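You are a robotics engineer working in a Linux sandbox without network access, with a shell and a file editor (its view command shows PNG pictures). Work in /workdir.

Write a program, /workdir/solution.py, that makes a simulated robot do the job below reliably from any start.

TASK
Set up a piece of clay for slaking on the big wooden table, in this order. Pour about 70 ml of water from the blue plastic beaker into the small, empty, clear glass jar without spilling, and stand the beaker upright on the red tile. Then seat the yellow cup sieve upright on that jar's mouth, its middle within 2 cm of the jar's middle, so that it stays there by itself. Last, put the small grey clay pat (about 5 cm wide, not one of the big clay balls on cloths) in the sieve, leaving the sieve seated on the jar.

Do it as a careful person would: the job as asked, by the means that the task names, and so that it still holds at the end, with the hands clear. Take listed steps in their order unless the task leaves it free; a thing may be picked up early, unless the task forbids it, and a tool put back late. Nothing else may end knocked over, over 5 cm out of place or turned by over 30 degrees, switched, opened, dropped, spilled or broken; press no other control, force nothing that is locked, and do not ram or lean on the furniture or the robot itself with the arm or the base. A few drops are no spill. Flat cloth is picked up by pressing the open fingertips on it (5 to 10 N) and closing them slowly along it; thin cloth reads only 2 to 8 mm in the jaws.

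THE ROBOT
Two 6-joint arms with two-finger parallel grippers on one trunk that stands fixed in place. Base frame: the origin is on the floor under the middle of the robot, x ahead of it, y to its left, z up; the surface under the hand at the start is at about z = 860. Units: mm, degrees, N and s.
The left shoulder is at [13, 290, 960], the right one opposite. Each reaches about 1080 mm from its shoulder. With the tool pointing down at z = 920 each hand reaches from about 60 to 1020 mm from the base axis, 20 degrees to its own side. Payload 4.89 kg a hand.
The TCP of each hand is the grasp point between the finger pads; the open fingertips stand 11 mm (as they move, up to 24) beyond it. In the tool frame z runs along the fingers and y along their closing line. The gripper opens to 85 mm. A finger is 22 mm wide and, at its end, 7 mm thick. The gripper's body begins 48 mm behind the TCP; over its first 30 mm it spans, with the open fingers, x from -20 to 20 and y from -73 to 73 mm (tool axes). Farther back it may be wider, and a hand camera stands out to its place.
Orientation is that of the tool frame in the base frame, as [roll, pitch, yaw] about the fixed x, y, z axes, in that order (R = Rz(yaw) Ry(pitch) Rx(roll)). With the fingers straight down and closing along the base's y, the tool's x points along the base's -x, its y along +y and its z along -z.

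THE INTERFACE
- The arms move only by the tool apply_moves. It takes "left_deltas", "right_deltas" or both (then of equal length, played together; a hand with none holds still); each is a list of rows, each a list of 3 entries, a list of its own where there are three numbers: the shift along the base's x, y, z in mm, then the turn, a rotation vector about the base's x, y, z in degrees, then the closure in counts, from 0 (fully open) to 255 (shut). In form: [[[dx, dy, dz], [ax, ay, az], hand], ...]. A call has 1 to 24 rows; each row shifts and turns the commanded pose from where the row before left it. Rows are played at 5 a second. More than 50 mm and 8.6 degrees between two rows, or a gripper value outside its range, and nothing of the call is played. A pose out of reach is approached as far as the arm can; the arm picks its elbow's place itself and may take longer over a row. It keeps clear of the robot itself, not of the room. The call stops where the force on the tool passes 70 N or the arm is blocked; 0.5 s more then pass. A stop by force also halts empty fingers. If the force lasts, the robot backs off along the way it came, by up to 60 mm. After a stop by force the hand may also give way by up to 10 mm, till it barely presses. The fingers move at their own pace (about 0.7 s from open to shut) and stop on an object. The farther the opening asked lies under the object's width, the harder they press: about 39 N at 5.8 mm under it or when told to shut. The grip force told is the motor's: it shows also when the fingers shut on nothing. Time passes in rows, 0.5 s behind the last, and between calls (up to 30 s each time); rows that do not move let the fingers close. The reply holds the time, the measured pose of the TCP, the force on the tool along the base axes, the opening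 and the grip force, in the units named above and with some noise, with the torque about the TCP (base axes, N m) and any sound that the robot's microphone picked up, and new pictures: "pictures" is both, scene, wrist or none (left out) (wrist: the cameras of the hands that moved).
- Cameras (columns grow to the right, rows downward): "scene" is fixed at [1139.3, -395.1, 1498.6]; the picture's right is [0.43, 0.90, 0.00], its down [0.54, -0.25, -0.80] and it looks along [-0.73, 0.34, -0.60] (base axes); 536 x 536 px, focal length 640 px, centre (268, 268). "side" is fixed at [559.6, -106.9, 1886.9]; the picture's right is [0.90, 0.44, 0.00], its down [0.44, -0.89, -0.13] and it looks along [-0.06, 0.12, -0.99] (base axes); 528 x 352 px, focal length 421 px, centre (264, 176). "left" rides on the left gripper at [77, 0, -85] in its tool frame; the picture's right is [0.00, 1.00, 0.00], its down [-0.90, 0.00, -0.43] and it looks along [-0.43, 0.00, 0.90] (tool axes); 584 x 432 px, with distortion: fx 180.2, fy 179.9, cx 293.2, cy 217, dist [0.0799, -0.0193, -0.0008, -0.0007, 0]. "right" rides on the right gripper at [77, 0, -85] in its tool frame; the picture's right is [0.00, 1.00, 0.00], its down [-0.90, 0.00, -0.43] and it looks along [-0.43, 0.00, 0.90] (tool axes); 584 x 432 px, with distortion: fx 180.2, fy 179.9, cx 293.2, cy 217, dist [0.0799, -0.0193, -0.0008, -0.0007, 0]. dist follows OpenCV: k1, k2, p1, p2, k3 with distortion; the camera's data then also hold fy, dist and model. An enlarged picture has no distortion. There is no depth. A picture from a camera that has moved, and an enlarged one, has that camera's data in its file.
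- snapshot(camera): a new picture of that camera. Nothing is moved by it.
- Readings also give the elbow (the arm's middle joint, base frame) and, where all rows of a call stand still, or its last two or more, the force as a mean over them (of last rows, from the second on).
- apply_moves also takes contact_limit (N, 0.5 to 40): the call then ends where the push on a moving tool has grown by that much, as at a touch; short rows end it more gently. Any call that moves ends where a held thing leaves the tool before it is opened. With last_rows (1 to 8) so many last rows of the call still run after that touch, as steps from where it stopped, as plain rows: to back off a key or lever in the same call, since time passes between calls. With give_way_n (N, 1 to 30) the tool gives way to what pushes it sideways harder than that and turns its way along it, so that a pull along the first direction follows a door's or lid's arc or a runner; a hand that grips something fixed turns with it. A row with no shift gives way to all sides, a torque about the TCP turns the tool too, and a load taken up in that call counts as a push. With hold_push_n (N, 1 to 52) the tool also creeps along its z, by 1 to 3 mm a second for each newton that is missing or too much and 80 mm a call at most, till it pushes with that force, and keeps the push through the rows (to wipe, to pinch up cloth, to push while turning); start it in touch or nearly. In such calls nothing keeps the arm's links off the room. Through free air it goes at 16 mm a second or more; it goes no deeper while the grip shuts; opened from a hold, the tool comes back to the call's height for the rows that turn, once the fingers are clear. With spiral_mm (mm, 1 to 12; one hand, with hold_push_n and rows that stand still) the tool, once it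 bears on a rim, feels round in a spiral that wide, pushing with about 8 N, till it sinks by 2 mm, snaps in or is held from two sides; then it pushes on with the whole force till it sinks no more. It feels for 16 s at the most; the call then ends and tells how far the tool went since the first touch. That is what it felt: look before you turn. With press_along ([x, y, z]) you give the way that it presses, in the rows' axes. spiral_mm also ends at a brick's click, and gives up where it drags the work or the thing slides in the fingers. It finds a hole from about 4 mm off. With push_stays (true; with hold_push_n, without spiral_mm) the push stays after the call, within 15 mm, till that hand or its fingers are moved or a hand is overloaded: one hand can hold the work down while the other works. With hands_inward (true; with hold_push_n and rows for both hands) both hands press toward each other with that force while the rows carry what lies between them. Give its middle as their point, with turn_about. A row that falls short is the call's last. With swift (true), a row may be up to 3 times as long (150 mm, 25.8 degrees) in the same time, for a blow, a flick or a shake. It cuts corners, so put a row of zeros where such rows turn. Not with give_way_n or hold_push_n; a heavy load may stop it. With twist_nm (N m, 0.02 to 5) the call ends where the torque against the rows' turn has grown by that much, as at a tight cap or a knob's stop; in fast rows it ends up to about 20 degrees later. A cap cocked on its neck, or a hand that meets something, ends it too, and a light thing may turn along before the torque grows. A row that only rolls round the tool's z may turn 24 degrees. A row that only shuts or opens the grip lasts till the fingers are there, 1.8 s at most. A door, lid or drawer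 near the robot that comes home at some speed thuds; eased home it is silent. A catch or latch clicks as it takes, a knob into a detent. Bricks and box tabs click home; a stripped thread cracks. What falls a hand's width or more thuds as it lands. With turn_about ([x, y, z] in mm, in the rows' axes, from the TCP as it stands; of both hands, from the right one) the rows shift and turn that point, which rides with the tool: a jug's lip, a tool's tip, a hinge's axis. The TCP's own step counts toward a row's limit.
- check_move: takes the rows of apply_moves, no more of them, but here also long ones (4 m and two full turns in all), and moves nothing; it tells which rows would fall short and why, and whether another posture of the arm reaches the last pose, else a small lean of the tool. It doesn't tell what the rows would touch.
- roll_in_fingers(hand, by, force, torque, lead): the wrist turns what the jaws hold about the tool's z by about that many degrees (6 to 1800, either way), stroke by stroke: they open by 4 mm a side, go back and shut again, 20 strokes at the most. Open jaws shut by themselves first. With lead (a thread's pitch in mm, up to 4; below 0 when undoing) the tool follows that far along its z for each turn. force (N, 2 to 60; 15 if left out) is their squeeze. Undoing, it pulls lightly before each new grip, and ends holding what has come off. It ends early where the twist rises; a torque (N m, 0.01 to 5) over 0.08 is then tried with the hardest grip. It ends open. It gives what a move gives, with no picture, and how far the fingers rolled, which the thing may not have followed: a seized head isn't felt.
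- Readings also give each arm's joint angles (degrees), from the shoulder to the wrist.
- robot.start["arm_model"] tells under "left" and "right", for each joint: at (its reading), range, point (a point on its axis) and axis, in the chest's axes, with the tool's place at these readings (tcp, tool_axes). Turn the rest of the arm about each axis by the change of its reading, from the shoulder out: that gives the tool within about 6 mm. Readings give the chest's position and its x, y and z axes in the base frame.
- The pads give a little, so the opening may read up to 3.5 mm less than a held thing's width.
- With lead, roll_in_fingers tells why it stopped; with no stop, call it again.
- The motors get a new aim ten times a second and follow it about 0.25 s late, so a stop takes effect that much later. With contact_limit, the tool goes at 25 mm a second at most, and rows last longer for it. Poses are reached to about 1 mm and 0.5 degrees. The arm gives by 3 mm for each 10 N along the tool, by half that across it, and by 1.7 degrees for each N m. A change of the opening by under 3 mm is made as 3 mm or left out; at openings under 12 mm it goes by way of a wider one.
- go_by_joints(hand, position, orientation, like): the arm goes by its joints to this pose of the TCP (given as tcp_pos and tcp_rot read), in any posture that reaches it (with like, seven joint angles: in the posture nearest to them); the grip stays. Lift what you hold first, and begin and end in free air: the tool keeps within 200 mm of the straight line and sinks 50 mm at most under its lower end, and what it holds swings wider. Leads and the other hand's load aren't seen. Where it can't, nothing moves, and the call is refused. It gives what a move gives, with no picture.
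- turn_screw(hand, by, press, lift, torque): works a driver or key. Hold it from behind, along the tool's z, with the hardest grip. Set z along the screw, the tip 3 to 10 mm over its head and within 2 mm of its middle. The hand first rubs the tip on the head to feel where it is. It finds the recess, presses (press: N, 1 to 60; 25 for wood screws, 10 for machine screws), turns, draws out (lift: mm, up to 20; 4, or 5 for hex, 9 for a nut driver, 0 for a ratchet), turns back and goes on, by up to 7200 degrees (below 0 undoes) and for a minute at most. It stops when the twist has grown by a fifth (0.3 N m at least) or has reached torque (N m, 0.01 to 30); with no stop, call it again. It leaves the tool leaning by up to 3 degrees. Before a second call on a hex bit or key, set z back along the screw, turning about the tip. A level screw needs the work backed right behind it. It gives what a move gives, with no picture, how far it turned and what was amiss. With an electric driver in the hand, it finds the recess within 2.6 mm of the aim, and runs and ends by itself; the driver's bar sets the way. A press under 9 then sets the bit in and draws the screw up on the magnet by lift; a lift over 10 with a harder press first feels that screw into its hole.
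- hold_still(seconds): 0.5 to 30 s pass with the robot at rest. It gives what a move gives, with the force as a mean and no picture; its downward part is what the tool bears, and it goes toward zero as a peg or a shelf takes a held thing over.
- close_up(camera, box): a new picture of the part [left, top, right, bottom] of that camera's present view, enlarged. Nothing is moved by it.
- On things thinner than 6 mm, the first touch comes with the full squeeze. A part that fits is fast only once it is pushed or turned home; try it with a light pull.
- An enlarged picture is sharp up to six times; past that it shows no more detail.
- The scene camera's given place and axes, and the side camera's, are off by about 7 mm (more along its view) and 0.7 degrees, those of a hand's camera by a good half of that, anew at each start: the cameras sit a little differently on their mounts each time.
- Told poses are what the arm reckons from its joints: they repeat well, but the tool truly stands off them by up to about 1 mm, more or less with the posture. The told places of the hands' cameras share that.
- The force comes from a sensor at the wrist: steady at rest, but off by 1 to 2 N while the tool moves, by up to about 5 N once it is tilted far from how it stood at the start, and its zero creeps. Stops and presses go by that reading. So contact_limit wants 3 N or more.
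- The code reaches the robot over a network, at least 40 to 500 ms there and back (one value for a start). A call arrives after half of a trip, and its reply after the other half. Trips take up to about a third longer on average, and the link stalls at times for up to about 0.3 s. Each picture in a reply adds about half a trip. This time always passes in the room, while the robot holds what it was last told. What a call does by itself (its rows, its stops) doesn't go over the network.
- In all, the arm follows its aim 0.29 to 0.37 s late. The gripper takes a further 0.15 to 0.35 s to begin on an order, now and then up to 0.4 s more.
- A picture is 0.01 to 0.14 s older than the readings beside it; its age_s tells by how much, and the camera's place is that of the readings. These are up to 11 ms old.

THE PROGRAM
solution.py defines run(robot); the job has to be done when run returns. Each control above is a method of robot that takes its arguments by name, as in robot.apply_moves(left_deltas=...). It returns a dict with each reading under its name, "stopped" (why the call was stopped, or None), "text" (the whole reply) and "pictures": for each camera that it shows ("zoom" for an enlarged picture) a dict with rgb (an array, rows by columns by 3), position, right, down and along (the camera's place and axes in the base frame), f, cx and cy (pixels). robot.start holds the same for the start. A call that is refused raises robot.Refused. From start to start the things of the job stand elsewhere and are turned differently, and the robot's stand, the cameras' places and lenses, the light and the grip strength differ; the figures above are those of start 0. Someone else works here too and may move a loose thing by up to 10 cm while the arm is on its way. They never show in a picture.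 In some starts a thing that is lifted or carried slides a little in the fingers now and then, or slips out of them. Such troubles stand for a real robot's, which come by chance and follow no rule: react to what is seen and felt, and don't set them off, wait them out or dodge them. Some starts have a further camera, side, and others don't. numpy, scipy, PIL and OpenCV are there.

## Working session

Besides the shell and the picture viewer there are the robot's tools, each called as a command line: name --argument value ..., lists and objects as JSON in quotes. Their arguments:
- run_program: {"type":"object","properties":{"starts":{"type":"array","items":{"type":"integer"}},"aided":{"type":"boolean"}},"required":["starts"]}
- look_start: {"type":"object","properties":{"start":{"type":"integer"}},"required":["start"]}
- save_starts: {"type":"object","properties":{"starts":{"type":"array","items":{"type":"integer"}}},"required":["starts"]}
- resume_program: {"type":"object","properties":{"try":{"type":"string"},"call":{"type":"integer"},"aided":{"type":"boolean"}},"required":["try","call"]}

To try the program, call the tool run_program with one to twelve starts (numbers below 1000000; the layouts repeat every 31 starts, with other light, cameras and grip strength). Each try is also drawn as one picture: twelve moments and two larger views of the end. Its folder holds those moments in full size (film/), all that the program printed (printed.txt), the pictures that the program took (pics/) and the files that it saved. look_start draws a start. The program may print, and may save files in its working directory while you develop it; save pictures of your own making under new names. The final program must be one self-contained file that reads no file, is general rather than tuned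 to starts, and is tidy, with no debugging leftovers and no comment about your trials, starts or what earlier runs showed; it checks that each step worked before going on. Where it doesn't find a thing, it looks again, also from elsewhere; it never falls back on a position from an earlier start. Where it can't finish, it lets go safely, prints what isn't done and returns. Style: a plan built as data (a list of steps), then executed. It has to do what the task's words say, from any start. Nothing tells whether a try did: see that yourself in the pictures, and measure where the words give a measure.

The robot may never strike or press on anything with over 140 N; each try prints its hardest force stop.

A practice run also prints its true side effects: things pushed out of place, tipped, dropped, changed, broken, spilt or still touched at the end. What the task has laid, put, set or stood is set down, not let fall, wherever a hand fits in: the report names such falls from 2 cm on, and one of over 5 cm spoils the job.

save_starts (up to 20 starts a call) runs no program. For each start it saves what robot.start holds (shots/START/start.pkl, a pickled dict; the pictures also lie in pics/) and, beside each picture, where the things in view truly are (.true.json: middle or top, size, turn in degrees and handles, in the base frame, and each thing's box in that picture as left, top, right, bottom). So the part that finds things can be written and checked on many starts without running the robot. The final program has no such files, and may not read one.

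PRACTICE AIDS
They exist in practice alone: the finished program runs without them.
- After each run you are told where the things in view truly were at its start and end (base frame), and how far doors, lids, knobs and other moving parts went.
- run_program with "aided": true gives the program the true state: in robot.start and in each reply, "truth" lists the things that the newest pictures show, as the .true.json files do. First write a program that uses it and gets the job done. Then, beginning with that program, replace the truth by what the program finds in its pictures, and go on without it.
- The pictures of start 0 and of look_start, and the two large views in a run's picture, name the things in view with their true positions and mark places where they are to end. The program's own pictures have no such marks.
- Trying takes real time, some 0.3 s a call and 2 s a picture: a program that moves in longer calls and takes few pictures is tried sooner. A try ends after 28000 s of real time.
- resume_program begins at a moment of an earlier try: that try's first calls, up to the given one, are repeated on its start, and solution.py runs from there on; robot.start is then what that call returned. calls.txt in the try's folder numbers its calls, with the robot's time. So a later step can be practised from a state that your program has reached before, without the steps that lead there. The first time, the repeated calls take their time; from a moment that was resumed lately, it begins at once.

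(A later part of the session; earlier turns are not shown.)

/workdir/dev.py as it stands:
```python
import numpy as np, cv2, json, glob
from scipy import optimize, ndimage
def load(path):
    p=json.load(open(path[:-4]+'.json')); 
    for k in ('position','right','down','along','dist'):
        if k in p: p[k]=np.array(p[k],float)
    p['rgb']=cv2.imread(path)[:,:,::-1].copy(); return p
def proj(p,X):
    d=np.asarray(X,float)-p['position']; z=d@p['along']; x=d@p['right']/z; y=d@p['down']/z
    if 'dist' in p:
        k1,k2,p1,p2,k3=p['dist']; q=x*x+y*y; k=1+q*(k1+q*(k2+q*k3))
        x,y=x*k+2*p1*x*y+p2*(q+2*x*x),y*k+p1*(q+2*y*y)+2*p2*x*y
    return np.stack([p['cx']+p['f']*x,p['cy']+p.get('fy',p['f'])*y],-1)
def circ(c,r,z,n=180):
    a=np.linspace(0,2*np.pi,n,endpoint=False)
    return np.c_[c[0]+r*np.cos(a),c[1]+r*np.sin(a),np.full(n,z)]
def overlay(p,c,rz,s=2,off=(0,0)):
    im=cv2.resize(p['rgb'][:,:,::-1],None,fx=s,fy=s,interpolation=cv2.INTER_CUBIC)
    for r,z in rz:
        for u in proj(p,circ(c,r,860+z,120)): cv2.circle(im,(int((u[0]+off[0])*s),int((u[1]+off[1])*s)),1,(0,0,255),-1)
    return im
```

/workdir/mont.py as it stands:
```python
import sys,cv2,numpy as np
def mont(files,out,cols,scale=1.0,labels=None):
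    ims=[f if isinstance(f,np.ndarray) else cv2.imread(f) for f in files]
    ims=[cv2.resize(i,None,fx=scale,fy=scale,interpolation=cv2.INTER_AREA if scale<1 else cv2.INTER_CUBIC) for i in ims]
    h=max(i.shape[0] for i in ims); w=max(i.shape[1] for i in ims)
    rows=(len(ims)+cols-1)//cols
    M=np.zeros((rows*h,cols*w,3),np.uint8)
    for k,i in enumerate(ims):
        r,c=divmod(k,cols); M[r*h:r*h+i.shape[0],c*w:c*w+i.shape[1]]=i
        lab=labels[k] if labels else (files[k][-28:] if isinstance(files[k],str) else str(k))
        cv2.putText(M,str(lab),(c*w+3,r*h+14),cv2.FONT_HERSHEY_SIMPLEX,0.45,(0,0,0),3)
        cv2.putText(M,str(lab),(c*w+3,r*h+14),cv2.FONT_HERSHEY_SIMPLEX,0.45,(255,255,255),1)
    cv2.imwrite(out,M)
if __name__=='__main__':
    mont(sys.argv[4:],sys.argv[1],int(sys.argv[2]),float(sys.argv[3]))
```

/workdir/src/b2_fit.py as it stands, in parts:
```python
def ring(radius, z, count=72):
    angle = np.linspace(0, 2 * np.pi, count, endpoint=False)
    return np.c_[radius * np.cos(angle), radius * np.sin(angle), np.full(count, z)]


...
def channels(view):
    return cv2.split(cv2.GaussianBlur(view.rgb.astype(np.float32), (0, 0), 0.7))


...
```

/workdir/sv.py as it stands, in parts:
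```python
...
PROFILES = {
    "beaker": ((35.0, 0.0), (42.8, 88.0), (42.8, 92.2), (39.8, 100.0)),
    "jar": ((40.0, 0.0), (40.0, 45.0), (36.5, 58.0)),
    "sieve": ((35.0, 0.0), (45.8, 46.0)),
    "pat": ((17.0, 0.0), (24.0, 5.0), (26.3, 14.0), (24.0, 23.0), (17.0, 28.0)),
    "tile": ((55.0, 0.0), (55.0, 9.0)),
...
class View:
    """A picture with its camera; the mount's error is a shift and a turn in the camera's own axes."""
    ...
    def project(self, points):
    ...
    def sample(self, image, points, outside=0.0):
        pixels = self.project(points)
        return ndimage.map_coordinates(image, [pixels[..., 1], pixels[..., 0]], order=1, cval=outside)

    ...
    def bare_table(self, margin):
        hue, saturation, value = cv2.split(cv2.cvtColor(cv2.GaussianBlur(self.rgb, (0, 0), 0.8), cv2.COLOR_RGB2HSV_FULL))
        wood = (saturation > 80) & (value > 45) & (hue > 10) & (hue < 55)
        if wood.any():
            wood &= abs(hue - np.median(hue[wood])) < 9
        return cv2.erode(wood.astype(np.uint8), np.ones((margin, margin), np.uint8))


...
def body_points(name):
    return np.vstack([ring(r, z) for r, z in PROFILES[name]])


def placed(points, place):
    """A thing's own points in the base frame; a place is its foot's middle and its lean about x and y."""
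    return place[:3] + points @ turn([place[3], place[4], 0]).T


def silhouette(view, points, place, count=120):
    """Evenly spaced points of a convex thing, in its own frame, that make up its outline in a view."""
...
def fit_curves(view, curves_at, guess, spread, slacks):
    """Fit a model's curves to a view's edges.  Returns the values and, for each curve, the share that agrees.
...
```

resume_program --try "005_start1" --call 42 --aided true

```text
start 1: the program ran to its end; ended at 94 s after 18 calls; force stops 0; side effects: spare jug is still touched; picture: runs/006_start1/film.png
truly, at the start (base frame, mm): empty casting beaker middle [399.0, -118.0, 910.0], turned -146.0 degrees; slip jar middle [806.0, -65.0, 889.0], turned 180.0 degrees; glazed tile middle [291.0, 97.0, 864.0], turned 129.0 degrees; cup sieve middle [450.0, 150.0, 883.0], turned 180.0 degrees; clay pat middle [633.0, 146.0, 874.0], turned 175.0 degrees; paint palette middle [370.0, 550.0, 867.0], turned -156.0 degrees; clay ball middle [561.0, -464.0, 958.0]
truly, at the end (base frame, mm): empty casting beaker middle [807.0, -229.0, 1015.0], turned 138.0 degrees; slip jar middle [806.0, -65.0, 889.0], turned 180.0 degrees; glazed tile middle [291.0, 97.0, 864.0], turned 129.0 degrees; cup sieve middle [450.0, 150.0, 883.0], turned 180.0 degrees; clay pat middle [633.0, 146.0, 874.0], turned 175.0 degrees; window side turntable plate middle [578.0, -444.0, 911.0], turned to 0.0 degrees (shut 0.0, open 360.0); calico cloth middle [569.0, -460.0, 921.0], its own corners [[753.0, -409.0, 911.0], [518.0, -281.0, 915.0], [406.0, -502.0, 882.0], [622.0, -616.0, 876.0]], 100% lying open; window side turntable middle [578.0, -444.0, 879.0], turned 180.0 degrees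; bisque bowl middle [350.0, 700.0, 891.0], turned 160.0 degrees; paint palette middle [370.0, 550.0, 867.0], turned -156.0 degrees; paint brush middle [370.0, 810.0, 864.0], turned -171.0 degrees; underglaze pen middle [370.0, 835.0, 864.0], turned 179.0 degrees
truly, parts that move: window side turntable plate turns from 0 (shut) to 360 (open) degrees: 0 at the start, 0 to 0 on the way, 0 at the end
[ 8.0527e+02 -1.0965e+02  9.3064e+02 -4.4000e-01 -4.6000e-01  3.3180e+01] [0.95 1.  ] 101.1
onset 63.651459822370946 end 78.48624857082527
80.3 54.11516308784485
84.6 137.62803053855896
87.7 147.16740894317627
[ 8.0576e+02 -9.9450e+01  9.2493e+02  3.0000e-02  1.0000e-02  1.5300e+01] [0.95 0.99] 40.1
poured 61.00607673132335 left - kept 16.994051316112333
172.92147493362427
```

```bash
cd /workdir; Z=($(ls runs/006_start1/pics/*zoom*.png)); python3 mont.py v/b.png 4 0.74 ${Z[@]:1:8}; cat runs/006_start1/calls.txt | tail -18 | tr '\n' ';'
```

```text
43 71.1 s hold_still;44 71.5 s snapshot;45 71.9 s close_up;46 73.8 s apply_moves;47 76.9 s apply_moves;48 80.3 s apply_moves;49 80.7 s close_up;50 81.1 s close_up;51 81.6 s close_up;52 82.1 s close_up;53 84.6 s apply_moves;54 87.7 s apply_moves;55 89.0 s hold_still;56 89.3 s snapshot;57 89.7 s close_up;58 92.4 s apply_moves;59 92.8 s close_up;60 93.3 s close_up;
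```

View /workdir/v/b.png

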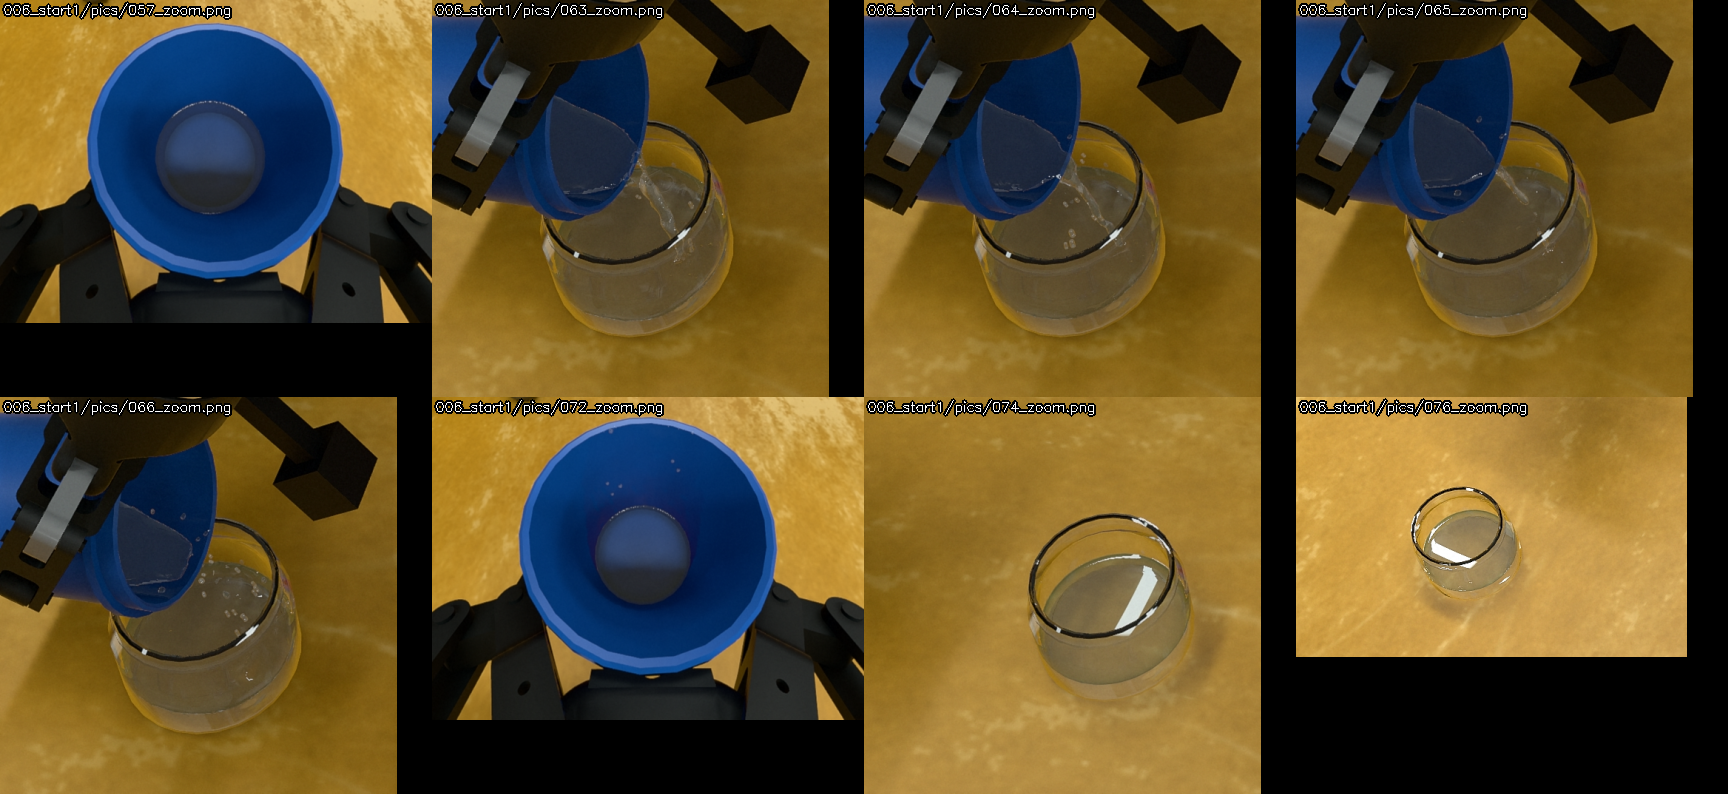

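```bash
cd /workdir; cat src/a_head.py src/b_view.py src/b2_fit.py > sv.py; python3 - <<'E'
from sv import *
import pickle,json,glob
np.set_printoptions(precision=2,suppress=True,linewidth=200)
def truth(s):
    th={}
    for f in glob.glob(f'shots/{s}/pics/*.true.json'):
        for t in json.load(open(f))['things']: th[t['name'].split()[-1]]=t
    return {k:np.r_[th[k]['centre'][:2],860.] for k in PROFILES}
for s in range(0,40,2):
    st=pickle.load(open(f'shots/{s}/start.pkl','rb')); T=truth(s)
    v=View(st['pictures']['right'],np.zeros(6)); ch=channels(v)
    tb=np.median(v.rgb[v.bare_table(3)>0],axis=0)
    def col(n,r,z): return np.median([v.sample(c,T[n]+ring(r,z)) for c in ch],axis=1).round().astype(int)
    sv_=col('sieve',42,40); pat=col('pat',8,28); tl=col('tile',25,9); near=col('sieve',85,0)
    hue=lambda c:round((c[1]-c[2])/(c[0]-c[2]),2)
    print(s,tb,near,hue(tb),hue(near),'sieve',sv_,hue(sv_),'pat',pat,round(pat[2]/pat[0],2),'tile',tl,'bk',col('beaker',38,95))
E
```

```text
0 [225. 177.  66.] [220 172  53] 0.7 0.71 sieve [229 198  42] 0.83 pat [196 200 168] 0.86 tile [190  88  55] bk [ 43  75 126]
2 [183. 141.  58.] [157 119  38] 0.66 0.68 sieve [157 123   8] 0.77 pat [151 151 132] 0.87 tile [176  83  61] bk [ 27  57 105]
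4 [185. 153.  60.] [182 147  43] 0.74 0.75 sieve [187 156  10] 0.82 pat [152 164 143] 0.94 tile [0 0 0] bk [ 10  59 115]
6 [159. 125.  43.] [138 106  30] 0.71 0.7 sieve [152 129   9] 0.84 pat [30 27 16] 0.53 tile [130  55  30] bk [ 16  54 103]
8 [163. 124.  39.] [158 118  38] 0.69 0.67 sieve [174 141  21] 0.78 pat [121 121 102] 0.84 tile [155  68  43] bk [ 53  79 115]
10 [244. 181.  61.] [239 176  62] 0.66 0.64 sieve [238 180  53] 0.69 pat [222 211 168] 0.76 tile [237 106  73] bk [ 60 101 174]
12 [168. 133.  42.] [166 131  35] 0.72 0.73 sieve [181 155  32] 0.83 pat [144 145 124] 0.86 tile [0 0 0] bk [ 46  74 117]
14 [167. 125.  39.] [156 115  34] 0.67 0.66 sieve [135 110  20] 0.78 pat [152 150 119] 0.78 tile [162  71  41] bk [22 43 45]
16 [194. 150.  58.] [189 146  43] 0.68 0.71 sieve [202 176  28] 0.85 pat [132 133 108] 0.82 tile [0 0 0] bk [0 0 0]
18 [186. 144.  52.] [169 128  42] 0.69 0.68 sieve [173 146  14] 0.83 pat [162 163 136] 0.84 tile [157  68  40] bk [ 35  63 107]
20 [169. 137.  49.] [129 101  31] 0.73 0.71 sieve [ 2 49  9] -5.71 pat [144 155 134] 0.93 tile [0 0 0] bk [  9  62 126]
22 [170. 134.  47.] [165 129  48] 0.71 0.69 sieve [175 143  43] 0.76 pat [37 31 10] 0.27 tile [186  92  65] bk [38 69 82]
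24 [187. 144.  49.] [180 139  34] 0.69 0.72 sieve [211 179  25] 0.83 pat [170 171 142] 0.84 tile [168  74  45] bk [ 38  70 118]
26 [182. 144.  55.] [163 128  42] 0.7 0.71 sieve [128 106  21] 0.79 pat [47 37 11] 0.23 tile [148  64  37] bk [54 56 70]
28 [169. 130.  45.] [164 125  42] 0.69 0.68 sieve [154 125  29] 0.77 pat [147 149 121] 0.82 tile [153  67  40] bk [10 52 96]
30 [174. 131.  43.] [172 129  27] 0.67 0.7 sieve [175 138   8] 0.78 pat [150 147 122] 0.81 tile [160  68  42] bk [0 0 0]
32 [182. 140.  47.] [177 137  40] 0.69 0.71 sieve [177 146  12] 0.81 pat [163 165 138] 0.85 tile [158  69  42] bk [ 26  66 116]
34 [207. 161.  67.] [197 152  60] 0.67 0.67 sieve [163 134  29] 0.78 pat [52 41 15] 0.29 tile [180  84  56] bk [44 62 96]
36 [225. 168.  61.] [214 160  51] 0.65 0.67 sieve [238 186  45] 0.73 pat [211 199 155] 0.73 tile [213  96  63] bk [104 121 137]
38 [178. 141.  56.] [167 130  51] 0.7 0.68 sieve [151 124  26] 0.78 pat [155 157 132] 0.85 tile [168  78  52] bk [23 49 85]
```

```bash
cd /workdir; python3 - <<'E'
from sv import *
from dev import load
from mont import mont
np.set_printoptions(precision=2,suppress=True,linewidth=200)
m=np.array([-4.17,-2.15,6.77,0.43,0.27,0.39])
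body=body_points('sieve'); ims=[]
def draw(v,curves):
    im=v.rgb[...,::-1].copy()
    for u in v.project(np.vstack(curves)): cv2.circle(im,tuple(np.round(u).astype(int)),1,(0,0,255),-1)
    ims.append(im)
for k in ('011','015','049'):
    v=View(load(f'runs/004_start1/pics/{k}_zoom.png'),m)
    r,g,b=channels(v); yellow=(g-b)/(r-b+20); grey=b/(r+8)
    def cs(val):
        pts=silhouette(v,body,val)
        return [(lambda x:placed(pts,x),yellow,.03,None),(lambda x:placed(ring(x[6],x[5]),x),grey,.2,None)]
    val,sh=fit_curves(v,cs,np.r_[450,150,860,0,0,3,33],np.array([10,10,10,.01,.01,10,3]),(6,3,2,1,1))
    print(k,val,np.array(sh)); draw(v,[c[0](val) for c in cs(val)])
ims[1]=cv2.cvtColor(np.clip((yellow-.5)*700,0,255).astype(np.uint8),cv2.COLOR_GRAY2BGR)
for k in ('026','030','035'):
    v=View(load(f'runs/004_start1/pics/{k}_zoom.png'),m)
    r,g,b=channels(v); lum=np.log(r+20)
    val,sh=fit_curves(v,lambda _:[(lambda x:placed(ring(x[5],57.5),x),lum,.15,2.0)],np.r_[806,-65,860,0,0,35],np.array([10,10,.01,.01,.01,3]),(6,3,2,1,1))
    print(k,val,np.array(sh))
body=body_points('pat')
for k in ('019','022','042'):
    v=View(load(f'runs/004_start1/pics/{k}_zoom.png'),m)
    r,g,b=channels(v); grey=b/(r+8)
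    def cs(val):
        pts=silhouette(v,body,val)
        return [(lambda x:placed(pts,x),grey,.1,None)]
    val,sh=fit_curves(v,cs,np.r_[633,146,860,0,0],np.array([10,10,.1,.01,.01]),(6,4,3))
    print(k,val,np.array(sh)); draw(v,[c[0](val) for c in cs(val)])
mont(ims,'v/a.png',3,.9)
E
```

```text
011 [451.23 149.2  859.72   0.     0.     3.37  32.74] [1.   0.58]
015 [450.45 149.72 859.69   0.    -0.     7.27  32.24] [1.   0.54]
049 [450.15 149.3  859.41  -0.     0.     8.79  31.45] [0.98 0.18]
026 [806.   -66.65 860.    -0.     0.    34.9 ] [1.]
030 [805.6  -65.68 860.     0.    -0.    34.94] [1.]
035 [804.82 -66.62 860.    -0.     0.    34.37] [0.97]
019 [634.02 145.12 860.05   0.    -0.  ] [1.]
022 [634.01 145.87 860.03   0.     0.  ] [1.]
042 [633.41 145.44 860.     0.    -0.  ] [0.9]
```

View /workdir/v/a.png

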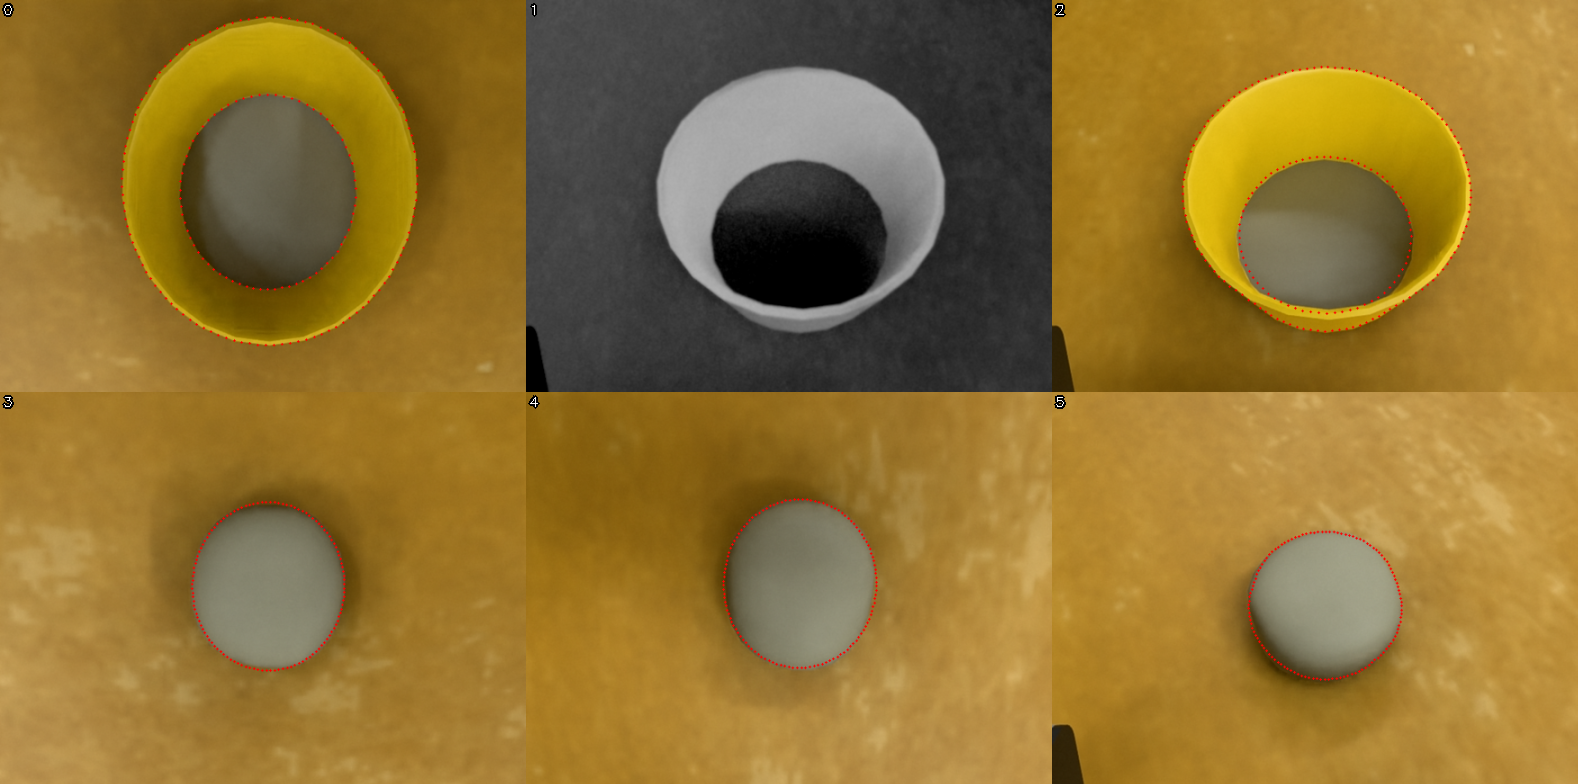

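```bash
cd /workdir && ls && wc -l src/* && cat src/a_head.py src/b_view.py src/b2_fit.py
```

```text
cal_test.py
dev.py
lib0.py
mont.py
pics
runs
shots
solution.py
src
start0
sv.py
tab.py
v
   55 src/a_head.py
  125 src/b2_fit.py
  100 src/b_view.py
  102 src/c_arm.py
   42 src/d_room.py
  127 src/e_hand.py
   70 src/x_exp1.py
   38 src/x_exp2.py
  659 total
"""Set up clay for slaking: pour 70 ml into the jar, seat the sieve on it, put the clay pat in the sieve.

Units are mm, degrees and ml.  A tool pose is the 6-vector (x, y, z, heading, roll, pitch): the heading is
the bearing of the hand camera's side of the tool, roll and pitch lean the tool away from straight down.
"""
import itertools
import math

import cv2
import numpy as np
from scipy import ndimage, optimize
from scipy.spatial.transform import Rotation

TABLE = 860.0
UP = np.array([0.0, 0.0, 1.0])
DOSE = 70.0

# Outlines of the round things, as (radius, height) rings from the foot up.
PROFILES = {
    "beaker": ((35.0, 0.0), (42.8, 88.0), (42.8, 92.2), (39.8, 100.0)),
    "jar": ((40.0, 0.0), (40.0, 45.0), (36.5, 58.0)),
    "sieve": ((35.0, 0.0), (45.8, 46.0)),
    "pat": ((17.0, 0.0), (24.0, 5.0), (26.3, 14.0), (24.0, 23.0), (17.0, 28.0)),
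    "tile": ((55.0, 0.0), (55.0, 9.0)),
}
RADIUS = {name: max(r for r, _ in rings) for name, rings in PROFILES.items()}
HEIGHT = {name: rings[-1][1] for name, rings in PROFILES.items()}


class Setback(Exception):
    """A step did not work out."""


def bearing(degrees):
    return np.array([math.cos(math.radians(degrees)), math.sin(math.radians(degrees)), 0.0])


def unit(v):
    return v / np.linalg.norm(v, axis=-1, keepdims=True)


def dot(a, b):
    return np.sum(a * b, axis=-1)


def turn(vector):
    return Rotation.from_rotvec(vector, degrees=True).as_matrix()


def swing(a, b):
    """The shortest rotation vector that takes direction a to direction b."""
    axis = np.cross(a, b)
    size = np.linalg.norm(axis)
    return axis * math.degrees(math.atan2(size, a @ b)) / max(size, 1e-9)


# --------------------------------------------------------------------------------------------- seeing

class View:
    """A picture with its camera; the mount's error is a shift and a turn in the camera's own axes."""

    def __init__(self, picture, mount):
        self.rgb = np.ascontiguousarray(picture["rgb"])
        self.focal = np.array([picture["f"], picture.get("fy", picture["f"])])
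        self.centre = np.array([picture["cx"], picture["cy"]]) - 0.5
        self.dist = np.array(picture.get("dist", np.zeros(5)), float)
        left, _, right = np.linalg.svd(np.c_[picture["right"], picture["down"], picture["along"]])
        self.told = np.array(picture["position"], float), left @ right
        self.correct(mount)

    def correct(self, mount):
        position, axes = self.told
        self.position = position + axes @ mount[:3]
        self.axes = axes @ turn(mount[3:])

    def project(self, points):
        local = (points - self.position) @ self.axes
        depth = np.maximum(local[..., 2], 1e-3)
        x, y = local[..., 0] / depth, local[..., 1] / depth
        k1, k2, p1, p2, k3 = self.dist
        q = x * x + y * y
        gain = 1 + q * (k1 + q * (k2 + q * k3))
        pixels = np.stack([x * gain + 2 * p1 * x * y + p2 * (q + 2 * x * x),
                           y * gain + 2 * p2 * x * y + p1 * (q + 2 * y * y)], -1) * self.focal + self.centre
        pixels[q > 4.5] = -1e4
        return pixels

    def sample(self, image, points, outside=0.0):
        pixels = self.project(points)
        return ndimage.map_coordinates(image, [pixels[..., 1], pixels[..., 0]], order=1, cval=outside)

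    def top_down(self, image, grid):
        pixels = self.project(grid).astype(np.float32)
        return cv2.remap(image, pixels[..., 0], pixels[..., 1], cv2.INTER_LINEAR)

    def bare_table(self, margin):
        hue, saturation, value = cv2.split(cv2.cvtColor(cv2.GaussianBlur(self.rgb, (0, 0), 0.8), cv2.COLOR_RGB2HSV_FULL))
        wood = (saturation > 80) & (value > 45) & (hue > 10) & (hue < 55)
        if wood.any():
            wood &= abs(hue - np.median(hue[wood])) < 9
        return cv2.erode(wood.astype(np.uint8), np.ones((margin, margin), np.uint8))


def level_grid(middle, reach, step, z):
    offsets = np.arange(-reach, reach + step / 2, step)
    x, y = np.meshgrid(middle[0] + offsets, middle[1] + offsets, indexing="ij")
    return np.dstack([x, y, np.full_like(x, z)])


def grain_matches(a, b):
    """Rays, in each camera's own axes, to spots of the table's grain that both views show."""
    step, half, slack = 1.5, 16, 10
    grid = level_grid((a.position + b.position) / 2, 390, step, TABLE)
    grains, shown = [], []
    for view in (a, b):
        grey = view.top_down(np.log(view.rgb.astype(np.float32) @ np.float32([0.2, 0.4, 0.4]) + 20), grid)
        grains.append(cv2.GaussianBlur(grey, (0, 0), 1.3) - cv2.GaussianBlur(grey, (0, 0), 6))
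        shown.append(view.top_down(view.bare_table(5) * 255, grid) > 200)
    wide = half + slack
    usable = ndimage.minimum_filter(shown[0] & shown[1], 2 * wide + 1, mode="constant")
    rays = []
    for i, j in np.argwhere(usable[::18, ::18]) * 18:
        score = cv2.matchTemplate(grains[1][i - wide:i + wide + 1, j - wide:j + wide + 1],
                                  grains[0][i - half:i + half + 1, j - half:j + half + 1], cv2.TM_CCOEFF_NORMED)
        u, v = np.unravel_index(score.argmax(), score.shape)
        if score[u, v] > 0.6 and min(u, v) > 0 and max(u, v) < 2 * slack:
            shift = [u + peak_offset(*score[u - 1:u + 2, v]) - slack, v + peak_offset(*score[u, v - 1:v + 2]) - slack, 0]
            rays.append([(grid[i, j] - a.position) @ a.axes, (grid[i, j] + step * np.array(shift) - b.position) @ b.axes])
    return np.reshape(rays, (-1, 2, 3))


def peak_offset(before, at, after):
    return (before - after) / np.minimum(2 * (before + after - 2 * at), -1e-9)


def mount_error(views):
    """The camera mount's error that makes the table's grain agree between the views."""
    pairs = [(a, b, grain_matches(a, b)) for a, b in itertools.combinations(views, 2)]

    def misfit(mount):
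        for view in views:
            view.correct(mount)
        parts = [mount[:3] / 4, mount[3:] / 0.4]
        for a, b, rays in pairs:
            spots = []
            for view, ray in ((a, rays[:, 0]), (b, rays[:, 1])):
                ray = ray @ view.axes.T
                spots.append(view.position[:2] + ray[:, :2] * (TABLE - view.position[2]) / ray[:, 2:])
            parts.append((spots[0] - spots[1]).ravel() / 1.5)
        return np.concatenate(parts)

    mount = optimize.least_squares(misfit, np.zeros(6), loss="soft_l1").x
    misfit(mount)
    return mount, sum(len(rays) for _, _, rays in pairs)


def ring(radius, z, count=72):
    angle = np.linspace(0, 2 * np.pi, count, endpoint=False)
    return np.c_[radius * np.cos(angle), radius * np.sin(angle), np.full(count, z)]


def body_points(name):
    return np.vstack([ring(r, z) for r, z in PROFILES[name]])


def placed(points, place):
    """A thing's own points in the base frame; a place is its foot's middle and its lean about x and y."""
    return place[:3] + points @ turn([place[3], place[4], 0]).T


def silhouette(view, points, place, count=120):
    """Evenly spaced points of a convex thing, in its own frame, that make up its outline in a view."""
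    pixels = view.project(placed(points, place))
    hull = cv2.convexHull(pixels.astype(np.float32), returnPoints=False)[:, 0]
    hull = np.r_[hull, hull[0]]
    run = np.r_[0, np.cumsum(np.linalg.norm(np.diff(pixels[hull], axis=0), axis=1))]
    even = np.linspace(0, run[-1], count, endpoint=False)
    return np.array([np.interp(even, run, column) for column in points[hull].T]).T


def find_edges(view, image, curve, slack, least, line_width=None):
    """Where the image falls outward across a closed curve, or shows a dark line: pixels, normals, which were found."""
    pixels = view.project(curve)
    along = np.roll(pixels, -1, axis=0) - np.roll(pixels, 1, axis=0)
    normals = unit(along[:, ::-1] * [1, -1] + 1e-9)
    normals *= np.sign(np.sum(normals * (pixels - pixels.mean(axis=0))))
    scale = view.focal[0] / np.median((curve - view.position) @ view.axes[:, 2])
    blur = max(1.0, 0.35 * (line_width or 1.0) * scale)
    reach = math.ceil(slack * scale) + 1
    pad = math.ceil(4 * blur)
    offsets = np.arange(-reach - pad, reach + pad + 1)
    spots = pixels[:, None] + offsets[:, None] * normals[:, None]
    profile = ndimage.map_coordinates(image, [spots[..., 1], spots[..., 0]], order=1, cval=np.nan)
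    if line_width:
        strength = ndimage.gaussian_filter1d(profile, blur, order=2) * blur ** 2 * 2
    else:
        strength = -ndimage.gaussian_filter1d(profile, blur, order=1) * blur * 2.5
    strength = np.nan_to_num(strength[:, pad:-pad])
    index = np.arange(len(curve))
    best = np.argmax(strength[:, 1:-1], axis=1) + 1
    around = [strength[index, best + k] for k in (-1, 0, 1)]
    found = (around[1] > least) & (around[1] >= np.maximum(around[0], around[2]))
    shift = best - reach + np.where(found, peak_offset(*around), 0)
    return pixels + shift[:, None] * normals, normals / scale, found


def fit_curves(view, curves_at, guess, spread, slacks):
    """Fit a model's curves to a view's edges.  Returns the values and, for each curve, the share that agrees.

    curves_at(values) lists (curve as a function of the values, image, least edge strength, line width).
    """
    values = guess = np.array(guess, float)
    for slack in slacks:
        edges = [(curve, *find_edges(view, image, curve(values), slack, least, width))
                 for curve, image, least, width in curves_at(values)]

        def misses(trial):
            return [dot(view.project(curve(trial)) - pixels, normals)[found] for curve, pixels, normals, found in edges]

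        tolerance = slack / 8
        values = optimize.least_squares(
            lambda trial: np.concatenate([*misses(trial), (trial - guess) / spread * 0.5]),
            values, loss="cauchy", f_scale=tolerance, x_scale=spread, max_nfev=25).x
    return values, [np.sum(abs(miss) < 0.6 * slacks[-1]) / len(edge[3]) for miss, edge in zip(misses(values), edges)]


def channels(view):
    return cv2.split(cv2.GaussianBlur(view.rgb.astype(np.float32), (0, 0), 0.7))


def inner_radius(z):
    """The beaker's inner radius at a height over its foot."""
    return 31.75 + 0.05 * z


BEAKER_FLOOR = 3.0


def water_line(place, level):
    """Where a level water surface meets the wall of the nearly upright beaker."""
    rim = ring(1.0, 0.0, 90)
    up = turn([place[3], place[4], 0])[2]
    z = level - inner_radius(level) * (rim @ up) / up[2]
    return placed(rim * inner_radius(z)[:, None] + z[:, None] * UP, place)


def volume_at(level):
    a, b = inner_radius(BEAKER_FLOOR), inner_radius(level)
    return math.pi * (level - BEAKER_FLOOR) * (a * a + a * b + b * b) / 3000


def volume_kept(tilt):
    """What the beaker can keep at a tilt."""
    z = np.linspace(BEAKER_FLOOR, HEIGHT["beaker"], 200)
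    r = inner_radius(z)
    edge = np.clip((r[-1] - (z[-1] - z) / math.tan(math.radians(tilt))) / r, -1, 1)
    return np.mean(r * r * (np.arccos(edge) - edge * np.sqrt(1 - edge * edge))) * np.ptp(z) / 1000


def gauge(view, guess):
    """The held beaker's place and its water's level, or None if the view does not show them."""
    red, green, blue = channels(view)
    plastic = (blue - red) / (blue + red + 30)
    pale = red / (blue + 8)
    body = body_points("beaker")

    def outline(values):
        points = silhouette(view, body, values)
        return [(lambda v: placed(points, v), plastic, 0.15, None)]

    def with_water(values):
        return outline(values) + [(lambda v: water_line(v, v[5]), pale, 0.08, None)]

    place, (share,) = fit_curves(view, outline, guess, np.array([10, 10, 10, 1, 1]), (12, 6, 3))
    levels = np.arange(BEAKER_FLOOR, 85.0)
    inside = np.array([np.mean(np.minimum(view.sample(pale, water_line(place, level)), 0.3)) for level in levels])
    level = levels[np.argmax(inside < (inside.max() + inside.min()) / 2)]
    values, shares = fit_curves(view, with_water, np.r_[place, level], np.array([10, 10, 10, 10, 10, 20]), (7, 4, 2, 1))
    return values,shares,level
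```

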